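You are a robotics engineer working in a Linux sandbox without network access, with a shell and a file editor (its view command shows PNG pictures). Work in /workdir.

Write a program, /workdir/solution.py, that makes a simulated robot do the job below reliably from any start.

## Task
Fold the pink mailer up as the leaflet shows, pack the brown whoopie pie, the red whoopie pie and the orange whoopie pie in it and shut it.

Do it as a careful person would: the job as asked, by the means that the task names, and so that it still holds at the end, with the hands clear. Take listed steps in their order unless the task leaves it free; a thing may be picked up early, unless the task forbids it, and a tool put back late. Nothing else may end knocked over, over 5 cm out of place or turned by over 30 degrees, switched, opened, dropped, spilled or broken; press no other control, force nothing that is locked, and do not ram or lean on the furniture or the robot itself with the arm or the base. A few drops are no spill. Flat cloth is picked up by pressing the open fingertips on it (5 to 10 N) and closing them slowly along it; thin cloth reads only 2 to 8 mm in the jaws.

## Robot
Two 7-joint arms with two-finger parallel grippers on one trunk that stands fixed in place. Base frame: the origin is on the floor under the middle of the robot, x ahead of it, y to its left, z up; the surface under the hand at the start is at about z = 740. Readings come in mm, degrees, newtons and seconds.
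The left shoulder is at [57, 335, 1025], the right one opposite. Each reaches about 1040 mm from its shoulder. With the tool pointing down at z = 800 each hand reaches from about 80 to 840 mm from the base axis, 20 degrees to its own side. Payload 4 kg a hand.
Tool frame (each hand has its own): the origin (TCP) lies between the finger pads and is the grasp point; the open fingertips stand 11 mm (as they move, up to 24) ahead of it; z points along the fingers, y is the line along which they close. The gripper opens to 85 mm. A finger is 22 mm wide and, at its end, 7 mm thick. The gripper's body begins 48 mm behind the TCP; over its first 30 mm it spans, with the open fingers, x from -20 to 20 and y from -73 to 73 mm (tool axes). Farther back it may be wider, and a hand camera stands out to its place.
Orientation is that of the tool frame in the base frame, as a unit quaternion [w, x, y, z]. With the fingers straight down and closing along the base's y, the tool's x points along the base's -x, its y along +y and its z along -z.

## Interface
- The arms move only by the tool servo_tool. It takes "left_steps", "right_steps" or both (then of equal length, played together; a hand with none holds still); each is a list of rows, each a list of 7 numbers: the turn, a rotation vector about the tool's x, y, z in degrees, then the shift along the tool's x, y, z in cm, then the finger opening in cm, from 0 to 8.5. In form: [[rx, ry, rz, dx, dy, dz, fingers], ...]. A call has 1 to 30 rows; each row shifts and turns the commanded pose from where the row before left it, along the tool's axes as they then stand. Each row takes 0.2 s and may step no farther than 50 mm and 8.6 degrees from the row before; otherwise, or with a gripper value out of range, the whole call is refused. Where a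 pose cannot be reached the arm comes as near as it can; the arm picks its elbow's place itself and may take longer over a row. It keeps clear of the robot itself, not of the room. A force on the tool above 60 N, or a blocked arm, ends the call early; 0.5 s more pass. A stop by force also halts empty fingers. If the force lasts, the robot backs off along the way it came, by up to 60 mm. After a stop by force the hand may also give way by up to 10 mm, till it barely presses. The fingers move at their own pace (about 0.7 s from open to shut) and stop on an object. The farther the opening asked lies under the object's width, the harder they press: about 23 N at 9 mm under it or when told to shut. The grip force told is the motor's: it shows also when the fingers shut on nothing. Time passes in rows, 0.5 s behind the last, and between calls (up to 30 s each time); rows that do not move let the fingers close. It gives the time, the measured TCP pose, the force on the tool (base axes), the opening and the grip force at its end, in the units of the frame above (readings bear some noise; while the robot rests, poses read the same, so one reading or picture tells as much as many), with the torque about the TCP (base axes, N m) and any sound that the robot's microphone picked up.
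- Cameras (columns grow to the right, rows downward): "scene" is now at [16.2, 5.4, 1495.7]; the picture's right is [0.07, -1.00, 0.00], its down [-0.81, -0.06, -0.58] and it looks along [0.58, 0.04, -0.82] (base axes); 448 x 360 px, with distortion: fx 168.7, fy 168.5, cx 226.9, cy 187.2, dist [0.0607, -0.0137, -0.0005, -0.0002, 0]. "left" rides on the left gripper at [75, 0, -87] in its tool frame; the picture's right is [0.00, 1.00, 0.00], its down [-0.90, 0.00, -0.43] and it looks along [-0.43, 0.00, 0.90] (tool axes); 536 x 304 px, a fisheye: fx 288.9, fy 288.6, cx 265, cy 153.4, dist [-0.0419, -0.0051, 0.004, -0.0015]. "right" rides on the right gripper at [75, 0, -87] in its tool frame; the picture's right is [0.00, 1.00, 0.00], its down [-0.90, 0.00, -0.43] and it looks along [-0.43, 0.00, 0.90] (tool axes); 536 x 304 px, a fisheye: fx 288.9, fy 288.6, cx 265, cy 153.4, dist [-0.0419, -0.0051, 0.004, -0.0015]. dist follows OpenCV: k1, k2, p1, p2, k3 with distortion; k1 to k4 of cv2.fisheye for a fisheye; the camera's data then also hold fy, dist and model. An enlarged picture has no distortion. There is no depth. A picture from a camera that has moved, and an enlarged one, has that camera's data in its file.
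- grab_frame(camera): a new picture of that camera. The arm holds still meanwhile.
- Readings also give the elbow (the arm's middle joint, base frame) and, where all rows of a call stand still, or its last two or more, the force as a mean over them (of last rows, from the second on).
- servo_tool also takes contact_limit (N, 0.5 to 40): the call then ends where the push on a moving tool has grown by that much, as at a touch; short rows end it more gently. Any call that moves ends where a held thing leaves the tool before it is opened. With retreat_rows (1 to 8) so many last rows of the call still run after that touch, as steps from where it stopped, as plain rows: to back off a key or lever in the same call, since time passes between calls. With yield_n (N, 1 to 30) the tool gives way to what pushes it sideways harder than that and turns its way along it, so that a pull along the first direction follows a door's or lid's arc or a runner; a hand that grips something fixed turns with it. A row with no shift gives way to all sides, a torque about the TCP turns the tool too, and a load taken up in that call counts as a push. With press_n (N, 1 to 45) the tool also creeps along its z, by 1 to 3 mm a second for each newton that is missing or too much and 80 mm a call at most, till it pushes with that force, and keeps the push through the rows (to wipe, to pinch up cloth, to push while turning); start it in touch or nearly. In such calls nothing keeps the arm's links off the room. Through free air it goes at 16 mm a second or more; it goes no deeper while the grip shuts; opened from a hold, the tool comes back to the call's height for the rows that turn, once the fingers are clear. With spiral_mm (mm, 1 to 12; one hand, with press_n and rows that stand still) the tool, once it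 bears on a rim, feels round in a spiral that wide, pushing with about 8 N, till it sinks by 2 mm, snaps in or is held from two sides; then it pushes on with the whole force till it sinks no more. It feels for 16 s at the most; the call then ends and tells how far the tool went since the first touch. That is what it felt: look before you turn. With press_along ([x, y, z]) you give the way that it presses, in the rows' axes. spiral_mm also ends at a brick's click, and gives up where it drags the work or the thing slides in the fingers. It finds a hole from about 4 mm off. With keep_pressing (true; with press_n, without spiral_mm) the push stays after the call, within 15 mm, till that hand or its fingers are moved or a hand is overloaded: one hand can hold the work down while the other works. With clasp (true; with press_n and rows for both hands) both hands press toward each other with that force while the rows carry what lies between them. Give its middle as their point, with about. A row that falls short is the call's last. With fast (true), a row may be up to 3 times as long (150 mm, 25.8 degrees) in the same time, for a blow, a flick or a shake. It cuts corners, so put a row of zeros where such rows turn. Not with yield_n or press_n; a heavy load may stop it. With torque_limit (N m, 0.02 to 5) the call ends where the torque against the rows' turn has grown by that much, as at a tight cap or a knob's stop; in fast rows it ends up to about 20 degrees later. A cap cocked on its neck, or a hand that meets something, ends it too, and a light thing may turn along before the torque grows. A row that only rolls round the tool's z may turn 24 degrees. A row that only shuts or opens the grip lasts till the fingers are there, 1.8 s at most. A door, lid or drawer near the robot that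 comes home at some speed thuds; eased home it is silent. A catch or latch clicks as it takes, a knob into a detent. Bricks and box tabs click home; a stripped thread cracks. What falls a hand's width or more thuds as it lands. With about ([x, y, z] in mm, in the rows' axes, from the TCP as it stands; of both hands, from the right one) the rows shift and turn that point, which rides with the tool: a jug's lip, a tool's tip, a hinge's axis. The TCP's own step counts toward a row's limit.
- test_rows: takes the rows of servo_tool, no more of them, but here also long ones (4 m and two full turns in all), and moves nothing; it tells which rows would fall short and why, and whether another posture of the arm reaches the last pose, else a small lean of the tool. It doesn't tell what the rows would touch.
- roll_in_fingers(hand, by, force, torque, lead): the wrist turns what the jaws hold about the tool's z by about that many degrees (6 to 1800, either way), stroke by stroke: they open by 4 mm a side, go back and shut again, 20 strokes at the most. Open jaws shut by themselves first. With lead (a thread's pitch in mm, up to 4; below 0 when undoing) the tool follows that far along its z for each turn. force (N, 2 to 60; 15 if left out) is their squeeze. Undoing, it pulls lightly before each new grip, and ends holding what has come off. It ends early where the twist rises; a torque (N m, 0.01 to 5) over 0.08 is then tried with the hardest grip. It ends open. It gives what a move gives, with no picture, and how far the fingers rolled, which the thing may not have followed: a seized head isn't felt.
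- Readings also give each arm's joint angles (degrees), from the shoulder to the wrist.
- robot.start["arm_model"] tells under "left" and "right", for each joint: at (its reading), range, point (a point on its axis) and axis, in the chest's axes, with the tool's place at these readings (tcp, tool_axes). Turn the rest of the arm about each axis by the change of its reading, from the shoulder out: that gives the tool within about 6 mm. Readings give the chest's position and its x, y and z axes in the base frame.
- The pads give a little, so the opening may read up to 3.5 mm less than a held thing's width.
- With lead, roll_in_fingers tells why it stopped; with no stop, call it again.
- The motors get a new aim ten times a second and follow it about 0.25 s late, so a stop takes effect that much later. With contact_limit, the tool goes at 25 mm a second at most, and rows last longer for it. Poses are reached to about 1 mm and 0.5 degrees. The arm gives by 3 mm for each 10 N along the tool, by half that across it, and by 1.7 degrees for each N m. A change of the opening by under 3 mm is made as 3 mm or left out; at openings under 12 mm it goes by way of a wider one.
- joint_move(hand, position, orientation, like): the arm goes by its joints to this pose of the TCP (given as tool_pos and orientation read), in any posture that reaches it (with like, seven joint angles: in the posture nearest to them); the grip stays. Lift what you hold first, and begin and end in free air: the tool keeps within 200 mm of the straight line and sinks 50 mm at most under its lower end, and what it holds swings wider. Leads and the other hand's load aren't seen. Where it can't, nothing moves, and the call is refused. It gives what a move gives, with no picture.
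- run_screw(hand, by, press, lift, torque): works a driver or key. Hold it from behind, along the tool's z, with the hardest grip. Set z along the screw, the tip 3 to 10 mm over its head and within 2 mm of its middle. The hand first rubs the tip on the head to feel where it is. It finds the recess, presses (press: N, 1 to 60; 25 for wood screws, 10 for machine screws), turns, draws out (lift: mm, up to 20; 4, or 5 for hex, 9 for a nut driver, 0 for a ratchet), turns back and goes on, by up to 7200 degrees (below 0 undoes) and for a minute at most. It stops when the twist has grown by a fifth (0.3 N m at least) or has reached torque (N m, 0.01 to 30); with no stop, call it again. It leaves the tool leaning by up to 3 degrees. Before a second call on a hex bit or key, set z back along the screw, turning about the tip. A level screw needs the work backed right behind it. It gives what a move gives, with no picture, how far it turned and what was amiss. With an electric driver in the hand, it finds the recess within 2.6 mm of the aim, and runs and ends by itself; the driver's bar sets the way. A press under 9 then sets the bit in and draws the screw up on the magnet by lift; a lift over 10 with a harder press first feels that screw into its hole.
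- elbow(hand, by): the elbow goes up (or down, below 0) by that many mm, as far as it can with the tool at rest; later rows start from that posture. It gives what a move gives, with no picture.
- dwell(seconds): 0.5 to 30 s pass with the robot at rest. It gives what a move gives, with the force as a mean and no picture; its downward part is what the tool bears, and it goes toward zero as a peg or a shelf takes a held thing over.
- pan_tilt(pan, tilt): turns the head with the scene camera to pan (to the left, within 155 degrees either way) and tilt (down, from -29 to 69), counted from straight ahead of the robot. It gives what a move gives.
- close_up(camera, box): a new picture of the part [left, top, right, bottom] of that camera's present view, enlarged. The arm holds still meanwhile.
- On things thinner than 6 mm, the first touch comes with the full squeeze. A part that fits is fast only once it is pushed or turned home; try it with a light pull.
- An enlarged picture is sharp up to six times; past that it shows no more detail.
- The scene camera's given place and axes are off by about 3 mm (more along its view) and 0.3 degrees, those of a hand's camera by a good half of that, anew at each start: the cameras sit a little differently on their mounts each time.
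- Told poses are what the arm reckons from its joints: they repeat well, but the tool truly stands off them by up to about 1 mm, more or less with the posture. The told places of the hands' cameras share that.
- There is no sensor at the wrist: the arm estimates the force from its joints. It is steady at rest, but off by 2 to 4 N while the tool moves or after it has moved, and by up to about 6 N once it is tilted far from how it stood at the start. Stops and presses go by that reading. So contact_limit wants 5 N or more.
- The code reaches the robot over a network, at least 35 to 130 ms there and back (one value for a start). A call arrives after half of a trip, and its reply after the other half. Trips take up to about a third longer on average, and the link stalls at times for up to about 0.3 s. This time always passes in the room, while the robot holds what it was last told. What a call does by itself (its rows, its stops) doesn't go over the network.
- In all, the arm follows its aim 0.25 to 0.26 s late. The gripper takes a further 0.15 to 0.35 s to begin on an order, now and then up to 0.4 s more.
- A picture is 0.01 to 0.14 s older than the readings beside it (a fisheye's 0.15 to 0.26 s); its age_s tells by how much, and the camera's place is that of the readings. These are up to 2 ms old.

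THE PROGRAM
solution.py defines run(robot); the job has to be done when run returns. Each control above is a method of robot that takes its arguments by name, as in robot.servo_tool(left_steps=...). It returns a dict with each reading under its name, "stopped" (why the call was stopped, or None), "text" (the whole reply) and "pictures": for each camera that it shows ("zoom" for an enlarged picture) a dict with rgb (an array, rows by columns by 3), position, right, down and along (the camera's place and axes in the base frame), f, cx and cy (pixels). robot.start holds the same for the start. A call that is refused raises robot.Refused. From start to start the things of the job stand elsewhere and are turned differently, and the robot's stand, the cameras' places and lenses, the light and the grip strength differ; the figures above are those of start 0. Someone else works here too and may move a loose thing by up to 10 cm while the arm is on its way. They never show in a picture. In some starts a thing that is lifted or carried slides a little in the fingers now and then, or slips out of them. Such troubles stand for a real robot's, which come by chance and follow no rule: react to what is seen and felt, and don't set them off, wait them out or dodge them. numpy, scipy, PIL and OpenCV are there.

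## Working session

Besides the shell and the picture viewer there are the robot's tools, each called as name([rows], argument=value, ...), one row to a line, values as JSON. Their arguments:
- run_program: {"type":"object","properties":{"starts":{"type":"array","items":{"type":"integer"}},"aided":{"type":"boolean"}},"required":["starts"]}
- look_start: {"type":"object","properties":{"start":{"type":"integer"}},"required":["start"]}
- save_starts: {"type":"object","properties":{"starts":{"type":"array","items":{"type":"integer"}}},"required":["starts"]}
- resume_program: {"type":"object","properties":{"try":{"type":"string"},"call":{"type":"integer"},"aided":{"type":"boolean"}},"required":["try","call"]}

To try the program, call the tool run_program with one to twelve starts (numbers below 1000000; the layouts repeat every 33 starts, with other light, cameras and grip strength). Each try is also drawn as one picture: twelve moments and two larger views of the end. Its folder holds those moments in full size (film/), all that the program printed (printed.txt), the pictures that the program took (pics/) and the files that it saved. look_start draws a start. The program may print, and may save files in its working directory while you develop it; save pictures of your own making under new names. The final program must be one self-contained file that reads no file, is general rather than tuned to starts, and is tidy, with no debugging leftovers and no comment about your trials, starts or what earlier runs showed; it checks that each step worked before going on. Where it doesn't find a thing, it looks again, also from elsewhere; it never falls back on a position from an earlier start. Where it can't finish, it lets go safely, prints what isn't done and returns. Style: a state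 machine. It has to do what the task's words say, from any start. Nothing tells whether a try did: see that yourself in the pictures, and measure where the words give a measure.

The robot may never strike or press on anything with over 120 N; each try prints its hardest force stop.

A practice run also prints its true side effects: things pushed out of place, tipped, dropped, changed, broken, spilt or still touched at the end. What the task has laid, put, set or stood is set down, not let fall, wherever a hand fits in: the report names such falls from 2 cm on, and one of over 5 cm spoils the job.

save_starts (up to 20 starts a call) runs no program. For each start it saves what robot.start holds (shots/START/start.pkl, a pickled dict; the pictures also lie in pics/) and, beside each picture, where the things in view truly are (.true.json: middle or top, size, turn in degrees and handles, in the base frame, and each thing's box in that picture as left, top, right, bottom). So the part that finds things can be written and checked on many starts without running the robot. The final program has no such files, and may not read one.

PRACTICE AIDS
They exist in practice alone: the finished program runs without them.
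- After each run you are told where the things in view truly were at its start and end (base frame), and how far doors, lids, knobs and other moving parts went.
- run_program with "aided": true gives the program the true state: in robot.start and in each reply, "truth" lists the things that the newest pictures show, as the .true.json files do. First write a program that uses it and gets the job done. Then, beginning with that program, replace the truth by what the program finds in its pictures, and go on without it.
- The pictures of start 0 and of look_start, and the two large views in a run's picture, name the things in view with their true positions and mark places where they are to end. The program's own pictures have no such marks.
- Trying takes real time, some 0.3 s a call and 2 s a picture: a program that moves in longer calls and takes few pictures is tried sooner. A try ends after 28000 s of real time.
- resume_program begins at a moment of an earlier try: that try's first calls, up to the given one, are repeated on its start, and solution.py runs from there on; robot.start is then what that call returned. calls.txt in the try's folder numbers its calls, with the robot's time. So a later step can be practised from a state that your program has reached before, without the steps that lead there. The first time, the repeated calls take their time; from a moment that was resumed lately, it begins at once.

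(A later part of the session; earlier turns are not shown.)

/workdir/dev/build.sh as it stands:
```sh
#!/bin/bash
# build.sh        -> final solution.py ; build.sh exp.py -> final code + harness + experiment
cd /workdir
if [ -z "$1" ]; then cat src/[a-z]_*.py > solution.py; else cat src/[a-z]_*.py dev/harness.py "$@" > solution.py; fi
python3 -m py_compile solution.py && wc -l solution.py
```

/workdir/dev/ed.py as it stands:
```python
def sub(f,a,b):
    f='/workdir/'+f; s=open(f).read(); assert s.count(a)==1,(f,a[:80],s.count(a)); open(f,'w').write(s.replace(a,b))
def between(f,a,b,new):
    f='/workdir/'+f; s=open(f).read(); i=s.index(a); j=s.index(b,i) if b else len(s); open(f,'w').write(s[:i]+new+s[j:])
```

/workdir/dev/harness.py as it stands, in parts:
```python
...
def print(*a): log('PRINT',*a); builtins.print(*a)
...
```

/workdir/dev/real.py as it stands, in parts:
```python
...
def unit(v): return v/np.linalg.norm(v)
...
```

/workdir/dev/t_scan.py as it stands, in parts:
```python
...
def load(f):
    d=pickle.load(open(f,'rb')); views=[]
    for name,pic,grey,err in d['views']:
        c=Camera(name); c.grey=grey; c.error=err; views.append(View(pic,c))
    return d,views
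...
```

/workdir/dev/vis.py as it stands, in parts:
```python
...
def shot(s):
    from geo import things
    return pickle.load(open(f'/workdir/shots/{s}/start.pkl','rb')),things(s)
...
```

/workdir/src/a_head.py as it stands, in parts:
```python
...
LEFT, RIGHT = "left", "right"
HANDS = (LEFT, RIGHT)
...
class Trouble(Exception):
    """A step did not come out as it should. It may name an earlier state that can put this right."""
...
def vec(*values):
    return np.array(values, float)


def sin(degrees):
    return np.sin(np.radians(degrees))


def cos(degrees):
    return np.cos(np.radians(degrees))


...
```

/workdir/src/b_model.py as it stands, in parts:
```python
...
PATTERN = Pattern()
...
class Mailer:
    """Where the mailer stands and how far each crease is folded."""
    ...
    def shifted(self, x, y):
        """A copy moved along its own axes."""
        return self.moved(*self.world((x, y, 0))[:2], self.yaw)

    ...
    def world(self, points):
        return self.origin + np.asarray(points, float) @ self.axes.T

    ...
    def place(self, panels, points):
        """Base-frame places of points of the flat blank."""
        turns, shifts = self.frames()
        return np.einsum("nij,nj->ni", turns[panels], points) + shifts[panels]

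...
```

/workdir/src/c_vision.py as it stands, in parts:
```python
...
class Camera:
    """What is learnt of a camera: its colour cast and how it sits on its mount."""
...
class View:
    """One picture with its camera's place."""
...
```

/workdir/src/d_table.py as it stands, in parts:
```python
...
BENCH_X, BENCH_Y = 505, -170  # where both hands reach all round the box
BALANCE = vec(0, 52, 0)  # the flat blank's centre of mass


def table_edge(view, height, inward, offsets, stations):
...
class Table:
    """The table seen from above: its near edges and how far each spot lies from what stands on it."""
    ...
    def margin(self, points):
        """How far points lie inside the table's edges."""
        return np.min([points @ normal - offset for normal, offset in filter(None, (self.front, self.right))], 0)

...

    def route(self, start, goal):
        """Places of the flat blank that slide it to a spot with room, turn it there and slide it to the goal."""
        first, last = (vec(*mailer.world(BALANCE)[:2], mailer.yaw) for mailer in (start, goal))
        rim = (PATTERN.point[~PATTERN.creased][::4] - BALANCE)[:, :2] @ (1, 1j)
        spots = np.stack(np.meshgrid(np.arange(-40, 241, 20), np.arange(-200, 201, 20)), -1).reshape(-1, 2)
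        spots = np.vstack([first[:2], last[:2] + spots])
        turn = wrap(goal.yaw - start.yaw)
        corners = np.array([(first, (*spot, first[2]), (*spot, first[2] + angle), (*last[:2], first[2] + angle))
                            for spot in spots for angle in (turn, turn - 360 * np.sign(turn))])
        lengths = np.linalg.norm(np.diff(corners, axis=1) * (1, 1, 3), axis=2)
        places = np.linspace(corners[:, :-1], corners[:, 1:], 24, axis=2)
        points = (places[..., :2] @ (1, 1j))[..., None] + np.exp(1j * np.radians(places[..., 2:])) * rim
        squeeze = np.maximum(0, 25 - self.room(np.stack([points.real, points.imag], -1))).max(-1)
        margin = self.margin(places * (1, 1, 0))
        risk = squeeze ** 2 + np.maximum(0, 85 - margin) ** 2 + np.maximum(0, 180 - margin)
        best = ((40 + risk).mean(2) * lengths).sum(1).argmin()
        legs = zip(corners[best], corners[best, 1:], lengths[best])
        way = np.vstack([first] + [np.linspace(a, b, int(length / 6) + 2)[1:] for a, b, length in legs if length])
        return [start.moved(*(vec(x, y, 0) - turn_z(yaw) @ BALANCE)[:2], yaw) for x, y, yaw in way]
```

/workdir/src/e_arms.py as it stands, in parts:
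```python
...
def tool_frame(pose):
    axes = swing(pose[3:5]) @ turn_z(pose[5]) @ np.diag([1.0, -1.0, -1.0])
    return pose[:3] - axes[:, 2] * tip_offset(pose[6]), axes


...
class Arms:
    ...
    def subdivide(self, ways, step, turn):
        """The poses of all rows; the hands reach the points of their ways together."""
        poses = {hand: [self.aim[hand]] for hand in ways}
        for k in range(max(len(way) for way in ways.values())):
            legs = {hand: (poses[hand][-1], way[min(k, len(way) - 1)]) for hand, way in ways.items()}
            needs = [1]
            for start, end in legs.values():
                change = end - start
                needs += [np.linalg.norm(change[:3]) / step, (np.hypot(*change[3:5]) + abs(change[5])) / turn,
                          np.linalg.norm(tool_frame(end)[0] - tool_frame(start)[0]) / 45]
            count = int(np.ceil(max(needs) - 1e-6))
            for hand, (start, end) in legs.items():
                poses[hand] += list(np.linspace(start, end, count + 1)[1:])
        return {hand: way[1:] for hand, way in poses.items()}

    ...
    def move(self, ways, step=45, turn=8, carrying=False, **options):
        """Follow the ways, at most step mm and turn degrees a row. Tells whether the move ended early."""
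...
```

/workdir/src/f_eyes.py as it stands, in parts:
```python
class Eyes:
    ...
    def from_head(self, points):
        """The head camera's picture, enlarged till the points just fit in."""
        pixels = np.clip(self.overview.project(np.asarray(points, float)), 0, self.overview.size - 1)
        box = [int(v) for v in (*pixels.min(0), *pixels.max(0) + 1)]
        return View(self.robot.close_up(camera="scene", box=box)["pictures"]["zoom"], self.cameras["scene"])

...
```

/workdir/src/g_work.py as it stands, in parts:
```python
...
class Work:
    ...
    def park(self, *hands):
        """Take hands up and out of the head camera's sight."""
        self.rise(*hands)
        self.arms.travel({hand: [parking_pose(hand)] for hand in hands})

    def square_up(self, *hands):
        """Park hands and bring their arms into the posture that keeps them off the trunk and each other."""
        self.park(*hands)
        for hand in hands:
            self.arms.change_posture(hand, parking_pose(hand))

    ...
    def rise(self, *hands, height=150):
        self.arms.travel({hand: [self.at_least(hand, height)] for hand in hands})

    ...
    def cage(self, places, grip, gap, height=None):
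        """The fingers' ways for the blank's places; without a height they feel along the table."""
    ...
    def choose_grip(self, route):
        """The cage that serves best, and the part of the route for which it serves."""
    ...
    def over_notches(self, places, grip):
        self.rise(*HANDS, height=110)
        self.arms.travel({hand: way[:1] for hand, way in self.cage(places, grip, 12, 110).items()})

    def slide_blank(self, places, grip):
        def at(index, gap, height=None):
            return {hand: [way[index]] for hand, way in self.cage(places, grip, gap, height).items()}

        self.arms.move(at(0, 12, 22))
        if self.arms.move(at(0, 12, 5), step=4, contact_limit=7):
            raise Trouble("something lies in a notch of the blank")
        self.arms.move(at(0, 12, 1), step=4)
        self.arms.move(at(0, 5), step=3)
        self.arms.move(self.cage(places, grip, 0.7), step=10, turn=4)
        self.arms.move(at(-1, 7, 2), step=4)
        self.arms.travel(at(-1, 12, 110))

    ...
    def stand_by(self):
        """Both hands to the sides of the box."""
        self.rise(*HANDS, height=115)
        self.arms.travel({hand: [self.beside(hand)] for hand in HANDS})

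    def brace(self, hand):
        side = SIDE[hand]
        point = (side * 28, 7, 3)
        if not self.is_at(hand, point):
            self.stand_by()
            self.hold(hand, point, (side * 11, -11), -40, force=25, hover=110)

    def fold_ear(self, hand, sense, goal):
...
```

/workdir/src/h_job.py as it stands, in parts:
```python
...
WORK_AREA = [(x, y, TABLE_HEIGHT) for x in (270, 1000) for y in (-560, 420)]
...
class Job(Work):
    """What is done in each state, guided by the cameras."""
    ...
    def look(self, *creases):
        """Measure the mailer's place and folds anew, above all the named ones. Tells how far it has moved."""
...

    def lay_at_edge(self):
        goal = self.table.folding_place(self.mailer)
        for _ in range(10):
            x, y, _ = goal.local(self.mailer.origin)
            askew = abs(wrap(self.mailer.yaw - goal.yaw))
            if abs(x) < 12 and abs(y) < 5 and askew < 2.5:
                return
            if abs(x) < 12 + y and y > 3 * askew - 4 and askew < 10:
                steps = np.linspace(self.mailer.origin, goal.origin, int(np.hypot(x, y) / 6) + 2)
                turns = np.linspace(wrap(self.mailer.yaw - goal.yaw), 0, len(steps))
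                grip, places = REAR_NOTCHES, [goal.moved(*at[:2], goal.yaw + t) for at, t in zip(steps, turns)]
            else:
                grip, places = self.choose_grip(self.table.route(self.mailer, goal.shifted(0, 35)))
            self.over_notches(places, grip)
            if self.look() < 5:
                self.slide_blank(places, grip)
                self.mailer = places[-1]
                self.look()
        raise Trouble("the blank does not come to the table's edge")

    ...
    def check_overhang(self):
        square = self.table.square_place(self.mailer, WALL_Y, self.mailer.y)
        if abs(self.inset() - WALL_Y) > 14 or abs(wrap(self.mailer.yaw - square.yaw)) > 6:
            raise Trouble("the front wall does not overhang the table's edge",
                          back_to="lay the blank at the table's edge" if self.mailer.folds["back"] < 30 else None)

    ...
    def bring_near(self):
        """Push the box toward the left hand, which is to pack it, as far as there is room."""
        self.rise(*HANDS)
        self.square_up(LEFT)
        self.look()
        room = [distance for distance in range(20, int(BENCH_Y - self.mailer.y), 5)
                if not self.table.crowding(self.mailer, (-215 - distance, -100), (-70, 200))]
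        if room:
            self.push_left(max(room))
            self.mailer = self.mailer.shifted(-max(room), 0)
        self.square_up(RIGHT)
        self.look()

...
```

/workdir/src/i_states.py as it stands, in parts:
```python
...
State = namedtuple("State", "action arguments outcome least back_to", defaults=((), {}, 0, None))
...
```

```bash
cd /workdir && cat dev/t_table.py; ls -d runs/05[6-9]* runs/06* | sed 's/.*start//' | sort -n | uniq | tr '\n' ' '
```

```text
from vis import *
def tmap(t,v):
    cells=np.stack(np.meshgrid(np.arange(220),np.arange(260)),-1); sp=np.dstack([t.CORNER+4*cells,np.full(cells.shape[:2],740)])
    im=np.clip(v.sample(v.rgb,v.project(sp))*170,0,255).astype(np.uint8)
    im[(t.distances<2)]//=np.array([1,2,3],np.uint8); im[abs(t.margin(sp))<2.1]=(255,255,0)
    return np.ascontiguousarray(im[::-1].transpose(1,0,2)[::-1])
def px(P): c=(P[...,:2]-Table.CORNER)/4; return np.stack([259-c[...,1],219-c[...,0]],-1).round().astype(np.int32)
def drawm(im,m,col):
    for p in px(m.world(PATTERN.point[~PATTERN.creased])): cv2.circle(im,tuple(p),0,col)
if __name__=='__main__':
    ims=[]
    for s in range(33):
        st,T=shot(s); pic=st['pictures']['scene']
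        if s in (0,13,18,20): pic=loadpic(f'/workdir/runs/056_start{s}/pics/006_zoom')
        v=View(pic,Camera('scene')); b=T['pink mailer']; m,_=fit([v],Mailer(*b['centre'][:2],b['yaw'],740),dict(x=10,y=10,yaw=3))
        t0=time.time(); t=Table(v,m); f=lambda e:e and (round(float(np.degrees(np.arctan2(e[0][1],e[0][0])))),float(e[1]))
        g=t.folding_place(m); R=t.route(m,g); rm=[t.room(r.world(PATTERN.point)).min() for r in R]
        print(s,f(t.front),f(t.right),'y',g.y,'turn %.0f n%d room %.0f/%.0f edge %.0f'%(R[-1].yaw-m.yaw,len(R),rm[0],min(rm),min(t.margin(r.world(BALANCE)) for r in R)),'%.1f'%(time.time()-t0)); im=tmap(t,v); cv2.putText(im,str(s),(3,212),0,.6,(255,255,255),2); ims.append(im)
        drawm(im,g,(0,0,255)); drawm(im,t.square_place(m,t.bench_inset(),g.y).changed({}),(0,160,0)); cv2.polylines(im,[px(np.array([r.world(BALANCE) for r in R]))],False,(0,0,0))
    save(ims,7,1900)
0 2 5 7 13 16 17 18 20 28 31 32 35 40 43 46 51 58 
```

```bash
cd /workdir && python3 - <<'E'
import sys; sys.path.insert(0,'dev')
from ed import *
sub('src/h_job.py','''        self.rise(*HANDS)
        self.square_up(LEFT)
''','''        self.stand_by()
        self.square_up(LEFT)
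''')
sub('src/d_table.py','''    def route(self, start, goal):''','''    def escape(self, mailer):
        """Where to pull the flat blank to get it out from under what may rest on its rim, or None."""
        def room(place):
            return self.room(place.world(PATTERN.point[~PATTERN.creased])).min()

        def worth(way):
            near, far = (mailer.shifted(*distance * way) for distance in (30, SNATCH))
            return 2 * room(near) + room(far) - max(0, 90 - self.margin(far.world(BALANCE)))

        if room(mailer) > 18:
            return None
        return mailer.shifted(*SNATCH * max((vec(cos(a), sin(a)) for a in range(0, 360, 10)), key=worth))

    def route(self, start, goal):''')
sub('src/d_table.py','''BALANCE = vec(0, 52, 0)  # the flat blank's centre of mass
''','''BALANCE = vec(0, 52, 0)  # the flat blank's centre of mass
SNATCH = 80  # the length of a quick pull
''')
sub('src/e_arms.py',"tool_frame(start)[0]) / 45]","tool_frame(start)[0]) / max(step, 45)]")
sub('src/g_work.py',"    def slide_blank(self, places, grip):\n","    def slide_blank(self, places, grip, quick=False):\n")
sub('src/g_work.py','''        self.arms.move(self.cage(places, grip, 0.7), step=10, turn=4)
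''','''        pace = {"step": 2 * SNATCH, "turn": 20, "fast": True} if quick else {"step": 10, "turn": 4}
        self.arms.move(self.cage(places, grip, 0.7), **pace)
''')
sub('src/h_job.py','''    def lay_at_edge(self):
''','''    def slide(self, places, grip, quick=False):
        """Slide the blank through the places, unless it has been moved meanwhile. Tells whether it did."""
        self.over_notches(places, grip)
        if self.look() > 5:
            return False
        self.slide_blank(places, grip, quick)
        self.mailer = places[-1]
        self.look()
        return True

    def pull_free(self):
        """The board may rest on the blank's rim. A slow pull would take it along, a quick one does not."""
        while goal := self.table.escape(self.mailer):
            grip, places = self.choose_grip([self.mailer, goal])
            if self.slide(places, grip, quick=True):
                self.park(*HANDS)
                self.table = Table(self.eyes.from_head(WORK_AREA), self.mailer)
                return

    def lay_at_edge(self):
''')
sub('src/h_job.py','''            self.over_notches(places, grip)
            if self.look() < 5:
                self.slide_blank(places, grip)
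                self.mailer = places[-1]
                self.look()
''','''            self.slide(places, grip)
''')
sub('src/i_states.py','''    "lay the blank at''','''    "pull the blank free": State(Job.pull_free),
    "lay the blank at''')
E
cat > /tmp/t.py <<'E'
import sys; sys.path.insert(0,'/workdir/dev')
from vis import *
for d in sorted(glob.glob('runs/05[89]_*')+glob.glob('runs/06[0-5]_*')):
    fs=glob.glob(d+'/state_*lay_the*')
    if not fs: continue
    D=pickle.load(open(sorted(fs)[0],'rb')); t=Table.__new__(Table); vars(t).update(D['table']); t.distances=t.distances.astype(np.float32); m=Mailer(**D['mailer'])
    g=t.escape(m); print(d,'%.0f'%t.room(m.world(PATTERN.point[~PATTERN.creased])).min(),g and g.origin-m.origin)
for s in range(33):
    st,T=shot(s); v=View(st['pictures']['scene'],Camera('scene')); b=T['pink mailer']; m=Mailer(*b['centre'][:2],b['yaw'],740)
    c=np.array(T['red whoopie pie']['centre']); u=unit(np.array(T['orange whoopie pie']['centre'])[:2]-T['brown whoopie pie']['centre'][:2]); P=m.world(PATTERN.point)[:,:2]-c[:2]
    q=np.abs(np.c_[P@u,P@[-u[1],u[0]]])-(125,45); dist=np.where(q.max(1)<0,q.max(1),np.linalg.norm(np.maximum(q,0),axis=1)).min()
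    if dist<40: print(s,'board gap %.0f'%dist)
E
python3 /tmp/t.py
```

```text
runs/063_start35 27 None
runs/063_start40 17 [-31.58 -73.5    0.  ]
runs/063_start43 120 None
runs/063_start46 63 None
runs/065_start35 27 None
runs/065_start40 16 [-31.58 -73.5    0.  ]
runs/065_start51 19 None
runs/065_start58 15 [-46.11 -65.38   0.  ]
3 board gap 29
4 board gap 5
5 board gap 26
7 board gap -12
11 board gap -17
12 board gap 35
14 board gap 25
17 board gap 34
23 board gap 28
25 board gap -23
28 board gap 22
32 board gap -20
```

```bash
cd /workdir && echo 'LAST="lay the blank"' > /tmp/l.py && dev/build.sh /tmp/l.py
```

```text
1926 solution.py
```

run_program(starts=[25,32,11,7], aided=true)

```text
start 25: the program ran to its end; ended at 85 s after 62 calls; force stops 0; side effects: none; picture: runs/067_start25/film.png
truly, at the start (base frame, mm): pink mailer middle [624.0, -106.0, 742.0], turned -115.0 degrees; brown whoopie pie middle [512.0, 154.0, 767.0], turned -20.0 degrees; pink mailer inside top [628.0, -108.0, 743.0], turned -115.0 degrees; red whoopie pie middle [595.0, 146.0, 768.0], turned -6.0 degrees; orange whoopie pie middle [679.0, 139.0, 769.0], turned 8.0 degrees; pink mailer right front ear middle [501.0, -183.0, 742.0], turned to -0.0 degrees (shut 90.0, open 0.0); pink mailer right outer wall middle [568.0, -226.0, 742.0], turned to -0.0 degrees (shut 90.0, open 0.0); pink mailer right wall top middle [554.0, -255.0, 742.0], turned to -0.0 degrees (shut 90.0, open 0.0); pink mailer right inner wall middle [541.0, -284.0, 742.0], turned to -0.0 degrees (shut 90.0, open 0.0); serving board middle [596.0, 146.0, 747.0], turned -6.0 degrees; pink mailer front wall middle [552.0, -72.0, 742.0], turned to 0.1 degrees (shut 90.0, open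 0.0); pink mailer right back ear middle [644.0, -251.0, 742.0], turned to -0.0 degrees (shut 90.0, open 0.0); pink mailer back wall middle [697.0, -141.0, 742.0], turned to -0.1 degrees (shut 90.0, open 0.0); berry cream round middle [671.0, 378.0, 750.0], turned 90.0 degrees; pink mailer right lid wing middle [721.0, -277.0, 742.0], turned to -0.0 degrees (shut 90.0, open 0.0); pink mailer left front ear middle [605.0, 38.0, 742.0], turned to -0.0 degrees (shut 90.0, open 0.0)
truly, at the end (base frame, mm): pink mailer middle [398.0, -180.0, 742.0], turned -90.0 degrees; brown whoopie pie middle [509.0, 152.0, 766.0], turned -24.0 degrees; pink mailer inside top [402.0, -180.0, 743.0], turned -90.0 degrees; red whoopie pie middle [592.0, 138.0, 766.0], turned -10.0 degrees; orange whoopie pie middle [674.0, 125.0, 766.0], turned 4.0 degrees; pink mailer left back ear middle [478.0, -58.0, 742.0], turned to 0.0 degrees (shut 90.0, open 0.0); pink mailer right back ear middle [477.0, -302.0, 742.0], turned to 0.0 degrees (shut 90.0, open 0.0); pink mailer left wall top middle [399.0, -15.0, 742.0], turned to 0.0 degrees (shut 90.0, open 0.0); pink mailer right wall top middle [397.0, -345.0, 742.0], turned to 0.2 degrees (shut 90.0, open 0.0); pink mailer left inner wall middle [399.0, 17.0, 742.0], turned to 0.0 degrees (shut 90.0, open 0.0); pink mailer left outer wall middle [399.0, -47.0, 741.0], turned to -0.0 degrees (shut 90.0, open 0.0); pink mailer right inner wall middle [397.0, -376.0, 742.0], turned to 0.0 degrees (shut 90.0, open 0.0); pink mailer right outer wall middle [398.0, -312.0, 741.0], turned to -0.0 degrees (shut 90.0, open 0.0); pink mailer left lid wing middle [558.0, -67.0, 742.0], turned to 0.2 degrees (shut 90.0, open 0.0); pink mailer right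 lid wing middle [557.0, -294.0, 742.0], turned to 0.0 degrees (shut 90.0, open 0.0); pink mailer left front ear middle [320.0, -57.0, 742.0], turned to 0.0 degrees (shut 90.0, open 0.0)
truly, parts that move: pink mailer right front ear turns from 90 (shut) to 0 (open) degrees: -0 at the start, -0 to 0.3 on the way, 0.3 at the end; pink mailer right outer wall turns from 90 (shut) to 0 (open) degrees: -0 at the start, -0 to 0.1 on the way, -0 at the end; pink mailer right wall top turns from 90 (shut) to 0 (open) degrees: -0 at the start, -0 to 0.2 on the way, 0.2 at the end; pink mailer right inner wall turns from 90 (shut) to 0 (open) degrees: -0 at the start, -0 to -0 on the way, 0 at the end; pink mailer front wall turns from 90 (shut) to 0 (open) degrees: 0.1 at the start, -0 to 0.1 on the way, -0 at the end; pink mailer right back ear turns from 90 (shut) to 0 (open) degrees: -0 at the start, -0 to 0.1 on the way, 0 at the end; pink mailer back wall turns from 90 (shut) to 0 (open) degrees: -0.1 at the start, -0.1 to 0 on the way, 0 at the end; pink mailer right lid wing turns from 90 (shut) to 0 (open) degrees: -0 at the start, -0 to -0 on the way, 0 at the end

start 32: the program ran to its end; ended at 71 s after 61 calls; force stops 0; side effects: none; picture: runs/067_start32/film.png
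truly, at the start (base frame, mm): pink mailer middle [422.0, -79.0, 742.0], turned -88.0 degrees; brown whoopie pie middle [748.0, 186.0, 767.0], turned -156.0 degrees; pink mailer inside top [426.0, -79.0, 743.0], turned -88.0 degrees; red whoopie pie middle [682.0, 135.0, 768.0], turned -142.0 degrees; orange whoopie pie middle [615.0, 84.0, 769.0], turned -128.0 degrees; pink mailer right back ear middle [505.0, -199.0, 742.0], turned to -0.0 degrees (shut 90.0, open 0.0); pink mailer right outer wall middle [426.0, -212.0, 742.0], turned to 0.0 degrees (shut 90.0, open 0.0); pink mailer right wall top middle [427.0, -244.0, 742.0], turned to 0.0 degrees (shut 90.0, open 0.0); pink mailer right lid wing middle [585.0, -188.0, 742.0], turned to 0.0 degrees (shut 90.0, open 0.0); pink mailer right inner wall middle [427.0, -275.0, 742.0], turned to 0.0 degrees (shut 90.0, open 0.0); pink mailer left inner wall middle [417.0, 117.0, 742.0], turned to -0.0 degrees (shut 90.0, open 0.0); pink mailer back wall middle [503.0, -77.0, 742.0], turned to -0.0 degrees (shut 90.0, open 0.0); pink mailer left wall top middle [418.0, 86.0, 742.0], turned to -0.0 degrees (shut 90.0, open 0.0); pink mailer lid middle [582.0, -75.0, 742.0], turned to -0.0 degrees (shut 90.0, open 0.0); pink mailer right front ear middle [346.0, -204.0, 741.0], turned to 0.0 degrees (shut 90.0, open 0.0); pink mailer left back ear middle [498.0, 45.0, 742.0], turned to 0.0 degrees (shut 90.0, open 0.0)
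truly, at the end (base frame, mm): pink mailer middle [398.0, -216.0, 742.0], turned -90.0 degrees; brown whoopie pie middle [748.0, 185.0, 766.0], turned -156.0 degrees; pink mailer inside top [402.0, -216.0, 743.0], turned -90.0 degrees; red whoopie pie middle [682.0, 133.0, 766.0], turned -141.0 degrees; orange whoopie pie middle [617.0, 81.0, 766.0], turned -127.0 degrees; pink mailer right back ear middle [478.0, -338.0, 742.0], turned to 0.1 degrees (shut 90.0, open 0.0); pink mailer left back ear middle [477.0, -93.0, 742.0], turned to 0.0 degrees (shut 90.0, open 0.0); pink mailer left wall top middle [398.0, -51.0, 742.0], turned to 0.1 degrees (shut 90.0, open 0.0); pink mailer right wall top middle [399.0, -381.0, 742.0], turned to 0.1 degrees (shut 90.0, open 0.0); pink mailer left inner wall middle [397.0, -19.0, 742.0], turned to 0.0 degrees (shut 90.0, open 0.0); pink mailer left outer wall middle [398.0, -83.0, 741.0], turned to -0.0 degrees (shut 90.0, open 0.0); pink mailer right inner wall middle [399.0, -412.0, 742.0], turned to 0.1 degrees (shut 90.0, open 0.0); pink mailer right outer wall middle [399.0, -348.0, 741.0], turned to -0.0 degrees (shut 90.0, open 0.0); pink mailer right lid wing middle [558.0, -328.0, 742.0], turned to 0.0 degrees (shut 90.0, open 0.0); pink mailer left lid wing middle [558.0, -102.0, 742.0], turned to 0.4 degrees (shut 90.0, open 0.0); pink mailer left front ear middle [319.0, -94.0, 741.0], turned to 0.0 degrees (shut 90.0, open 0.0)
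truly, parts that move: pink mailer right back ear turns from 90 (shut) to 0 (open) degrees: -0 at the start, -0 to 0.4 on the way, 0.1 at the end; pink mailer right outer wall turns from 90 (shut) to 0 (open) degrees: 0 at the start, 0 to 0 on the way, -0 at the end; pink mailer right wall top turns from 90 (shut) to 0 (open) degrees: 0 at the start, 0 to 0.1 on the way, 0.1 at the end; pink mailer right lid wing turns from 90 (shut) to 0 (open) degrees: 0 at the start, 0 to 0 on the way, 0 at the end; pink mailer right inner wall turns from 90 (shut) to 0 (open) degrees: 0 at the start, 0 to 0.1 on the way, 0.1 at the end; pink mailer left inner wall turns from 90 (shut) to 0 (open) degrees: -0 at the start, -0 to -0 on the way, 0 at the end; pink mailer back wall turns from 90 (shut) to 0 (open) degrees: -0 at the start, -0 to -0 on the way, -0 at the end; pink mailer left wall top turns from 90 (shut) to 0 (open) degrees: -0 at the start, -0 to 0.1 on the way, 0.1 at the end

start 11: the program ran to its end; ended at 76 s after 62 calls; force stops 0; side effects: none; picture: runs/067_start11/film.png
truly, at the start (base frame, mm): pink mailer middle [519.0, -106.0, 742.0], turned -113.0 degrees; brown whoopie pie middle [571.0, 154.0, 769.0], turned 18.0 degrees; pink mailer inside top [522.0, -108.0, 743.0], turned -113.0 degrees; red whoopie pie middle [642.0, 198.0, 768.0], turned 32.0 degrees; orange whoopie pie middle [713.0, 243.0, 767.0], turned 46.0 degrees; pink mailer right outer wall middle [467.0, -228.0, 742.0], turned to -0.0 degrees (shut 90.0, open 0.0); pink mailer right back ear middle [544.0, -250.0, 742.0], turned to -0.0 degrees (shut 90.0, open 0.0); pink mailer back wall middle [593.0, -138.0, 742.0], turned to -0.1 degrees (shut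 90.0, open 0.0); pink mailer right wall top middle [454.0, -258.0, 742.0], turned to -0.0 degrees (shut 90.0, open 0.0); pink mailer right front ear middle [398.0, -188.0, 741.0], turned to -0.0 degrees (shut 90.0, open 0.0); pink mailer front wall middle [445.0, -75.0, 741.0], turned to 0.0 degrees (shut 90.0, open 0.0); pink mailer right inner wall middle [442.0, -287.0, 742.0], turned to -0.0 degrees (shut 90.0, open 0.0); pink mailer right lid wing middle [622.0, -273.0, 742.0], turned to -0.0 degrees (shut 90.0, open 0.0); pink mailer lid middle [665.0, -168.0, 742.0], turned to -0.0 degrees (shut 90.0, open 0.0); pink mailer left back ear middle [639.0, -24.0, 742.0], turned to -0.0 degrees (shut 90.0, open 0.0); pink mailer left outer wall middle [570.0, 16.0, 742.0], turned to 0.0 degrees (shut 90.0, open 0.0)
truly, at the end (base frame, mm): pink mailer middle [397.0, -190.0, 742.0], turned -90.0 degrees; brown whoopie pie middle [588.0, 137.0, 766.0], turned 25.0 degrees; pink mailer inside top [401.0, -190.0, 743.0], turned -90.0 degrees; red whoopie pie middle [653.0, 189.0, 766.0], turned 38.0 degrees; orange whoopie pie middle [719.0, 242.0, 766.0], turned 52.0 degrees; pink mailer left back ear middle [477.0, -68.0, 742.0], turned to 0.0 degrees (shut 90.0, open 0.0); pink mailer right back ear middle [476.0, -313.0, 742.0], turned to 0.1 degrees (shut 90.0, open 0.0); pink mailer left wall top middle [397.0, -25.0, 741.0], turned to 0.0 degrees (shut 90.0, open 0.0); pink mailer right wall top middle [397.0, -355.0, 741.0], turned to 0.0 degrees (shut 90.0, open 0.0); pink mailer left inner wall middle [397.0, 6.0, 742.0], turned to 0.0 degrees (shut 90.0, open 0.0); pink mailer left outer wall middle [397.0, -58.0, 741.0], turned to -0.0 degrees (shut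 90.0, open 0.0); pink mailer right inner wall middle [397.0, -387.0, 742.0], turned to 0.0 degrees (shut 90.0, open 0.0); pink mailer right outer wall middle [397.0, -323.0, 741.0], turned to -0.0 degrees (shut 90.0, open 0.0); pink mailer left lid wing middle [557.0, -77.0, 742.0], turned to 0.1 degrees (shut 90.0, open 0.0); pink mailer right lid wing middle [557.0, -303.0, 742.0], turned to 0.0 degrees (shut 90.0, open 0.0); pink mailer left front ear middle [318.0, -68.0, 742.0], turned to 0.1 degrees (shut 90.0, open 0.0)
truly, parts that move: pink mailer right outer wall turns from 90 (shut) to 0 (open) degrees: -0 at the start, -0 to -0 on the way, -0 at the end; pink mailer right back ear turns from 90 (shut) to 0 (open) degrees: -0 at the start, -0 to 0.3 on the way, 0.1 at the end; pink mailer back wall turns from 90 (shut) to 0 (open) degrees: -0.1 at the start, -0.1 to -0 on the way, 0 at the end; pink mailer right wall top turns from 90 (shut) to 0 (open) degrees: -0 at the start, -0 to -0 on the way, 0 at the end; pink mailer right front ear turns from 90 (shut) to 0 (open) degrees: -0 at the start, -0 to 0.1 on the way, 0.1 at the end; pink mailer front wall turns from 90 (shut) to 0 (open) degrees: 0 at the start, 0 to 0.1 on the way, -0 at the end; pink mailer right inner wall turns from 90 (shut) to 0 (open) degrees: -0 at the start, -0 to -0 on the way, 0 at the end; pink mailer right lid wing turns from 90 (shut) to 0 (open) degrees: -0 at the start, -0 to -0 on the way, 0 at the end

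start 7: the program ran to its end; ended at 84 s after 62 calls; force stops 0; side effects: none; picture: runs/067_start7/film.png
truly, at the start (base frame, mm): pink mailer middle [498.0, -91.0, 742.0], turned -53.0 degrees; brown whoopie pie middle [430.0, 139.0, 769.0], turned 6.0 degrees; pink mailer inside top [501.0, -88.0, 743.0], turned -53.0 degrees; red whoopie pie middle [509.0, 168.0, 768.0], turned 21.0 degrees; orange whoopie pie middle [587.0, 198.0, 767.0], turned 35.0 degrees; pink mailer right front ear middle [508.0, -236.0, 742.0], turned to -0.0 degrees (shut 90.0, open 0.0); pink mailer right outer wall middle [577.0, -197.0, 742.0], turned to 0.0 degrees (shut 90.0, open 0.0); pink mailer front wall middle [434.0, -139.0, 742.0], turned to -0.0 degrees (shut 90.0, open 0.0); pink mailer right wall top middle [597.0, -223.0, 742.0], turned to -0.0 degrees (shut 90.0, open 0.0); pink mailer right inner wall middle [615.0, -248.0, 742.0], turned to -0.0 degrees (shut 90.0, open 0.0); serving board middle [509.0, 168.0, 747.0], turned 21.0 degrees; pink mailer right back ear middle [635.0, -142.0, 742.0], turned to -0.0 degrees (shut 90.0, open 0.0); pink mailer back wall middle [563.0, -43.0, 742.0], turned to 0.1 degrees (shut 90.0, open 0.0); pink mailer left lid wing middle [559.0, 95.0, 742.0], turned to 0.0 degrees (shut 90.0, open 0.0); pink mailer left front ear middle [362.0, -40.0, 742.0], turned to -0.0 degrees (shut 90.0, open 0.0); pink mailer right lid wing middle [694.0, -86.0, 742.0], turned to 0.0 degrees (shut 90.0, open 0.0)
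truly, at the end (base frame, mm): pink mailer middle [399.0, -195.0, 742.0], turned -90.0 degrees; brown whoopie pie middle [435.0, 131.0, 766.0], turned 9.0 degrees; pink mailer inside top [403.0, -195.0, 743.0], turned -90.0 degrees; red whoopie pie middle [512.0, 163.0, 766.0], turned 23.0 degrees; orange whoopie pie middle [589.0, 196.0, 766.0], turned 37.0 degrees; pink mailer right back ear middle [478.0, -318.0, 742.0], turned to 0.0 degrees (shut 90.0, open 0.0); pink mailer left back ear middle [478.0, -73.0, 742.0], turned to 0.0 degrees (shut 90.0, open 0.0); pink mailer right wall top middle [399.0, -360.0, 742.0], turned to 0.1 degrees (shut 90.0, open 0.0); pink mailer left wall top middle [398.0, -31.0, 742.0], turned to -0.0 degrees (shut 90.0, open 0.0); pink mailer right inner wall middle [399.0, -392.0, 742.0], turned to 0.1 degrees (shut 90.0, open 0.0); pink mailer right outer wall middle [399.0, -328.0, 741.0], turned to -0.0 degrees (shut 90.0, open 0.0); pink mailer left inner wall middle [398.0, 1.0, 742.0], turned to 0.1 degrees (shut 90.0, open 0.0); pink mailer left outer wall middle [398.0, -63.0, 742.0], turned to 0.0 degrees (shut 90.0, open 0.0); pink mailer right lid wing middle [558.0, -308.0, 742.0], turned to 0.2 degrees (shut 90.0, open 0.0); pink mailer left lid wing middle [558.0, -82.0, 742.0], turned to 0.0 degrees (shut 90.0, open 0.0); pink mailer right front ear middle [320.0, -318.0, 742.0], turned to 0.0 degrees (shut 90.0, open 0.0)
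truly, parts that move: pink mailer right front ear turns from 90 (shut) to 0 (open) degrees: -0 at the start, -0 to 0.1 on the way, 0 at the end; pink mailer right outer wall turns from 90 (shut) to 0 (open) degrees: 0 at the start, 0 to 0 on the way, -0 at the end; pink mailer front wall turns from 90 (shut) to 0 (open) degrees: -0 at the start, -0 to -0 on the way, -0 at the end; pink mailer right wall top turns from 90 (shut) to 0 (open) degrees: -0 at the start, -0 to 0.1 on the way, 0.1 at the end; pink mailer right inner wall turns from 90 (shut) to 0 (open) degrees: -0 at the start, -0 to 0.1 on the way, 0.1 at the end; pink mailer right back ear turns from 90 (shut) to 0 (open) degrees: -0 at the start, -0 to -0 on the way, 0 at the end; pink mailer back wall turns from 90 (shut) to 0 (open) degrees: 0.1 at the start, 0.1 to 0.1 on the way, 0.1 at the end; pink mailer left lid wing turns from 90 (shut) to 0 (open) degrees: 0 at the start, 0 to 0 on the way, 0 at the end
```

```bash
cd /workdir && python3 - <<'E'
import sys; sys.path.insert(0,'dev')
from ed import *
between('src/h_job.py','        while goal := self.table.escape','    def lay_at_edge','''        goal = self.table.escape(self.mailer)
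        if goal:
            grip, places = self.choose_grip([self.mailer, goal])
            if not self.slide(places, grip, quick=True):
                raise Trouble("the blank has been moved")
            self.park(*HANDS)
            self.table = Table(self.eyes.from_head(WORK_AREA), self.mailer)

''')
E
dev/build.sh dev/none.py
```

```text
1927 solution.py
```

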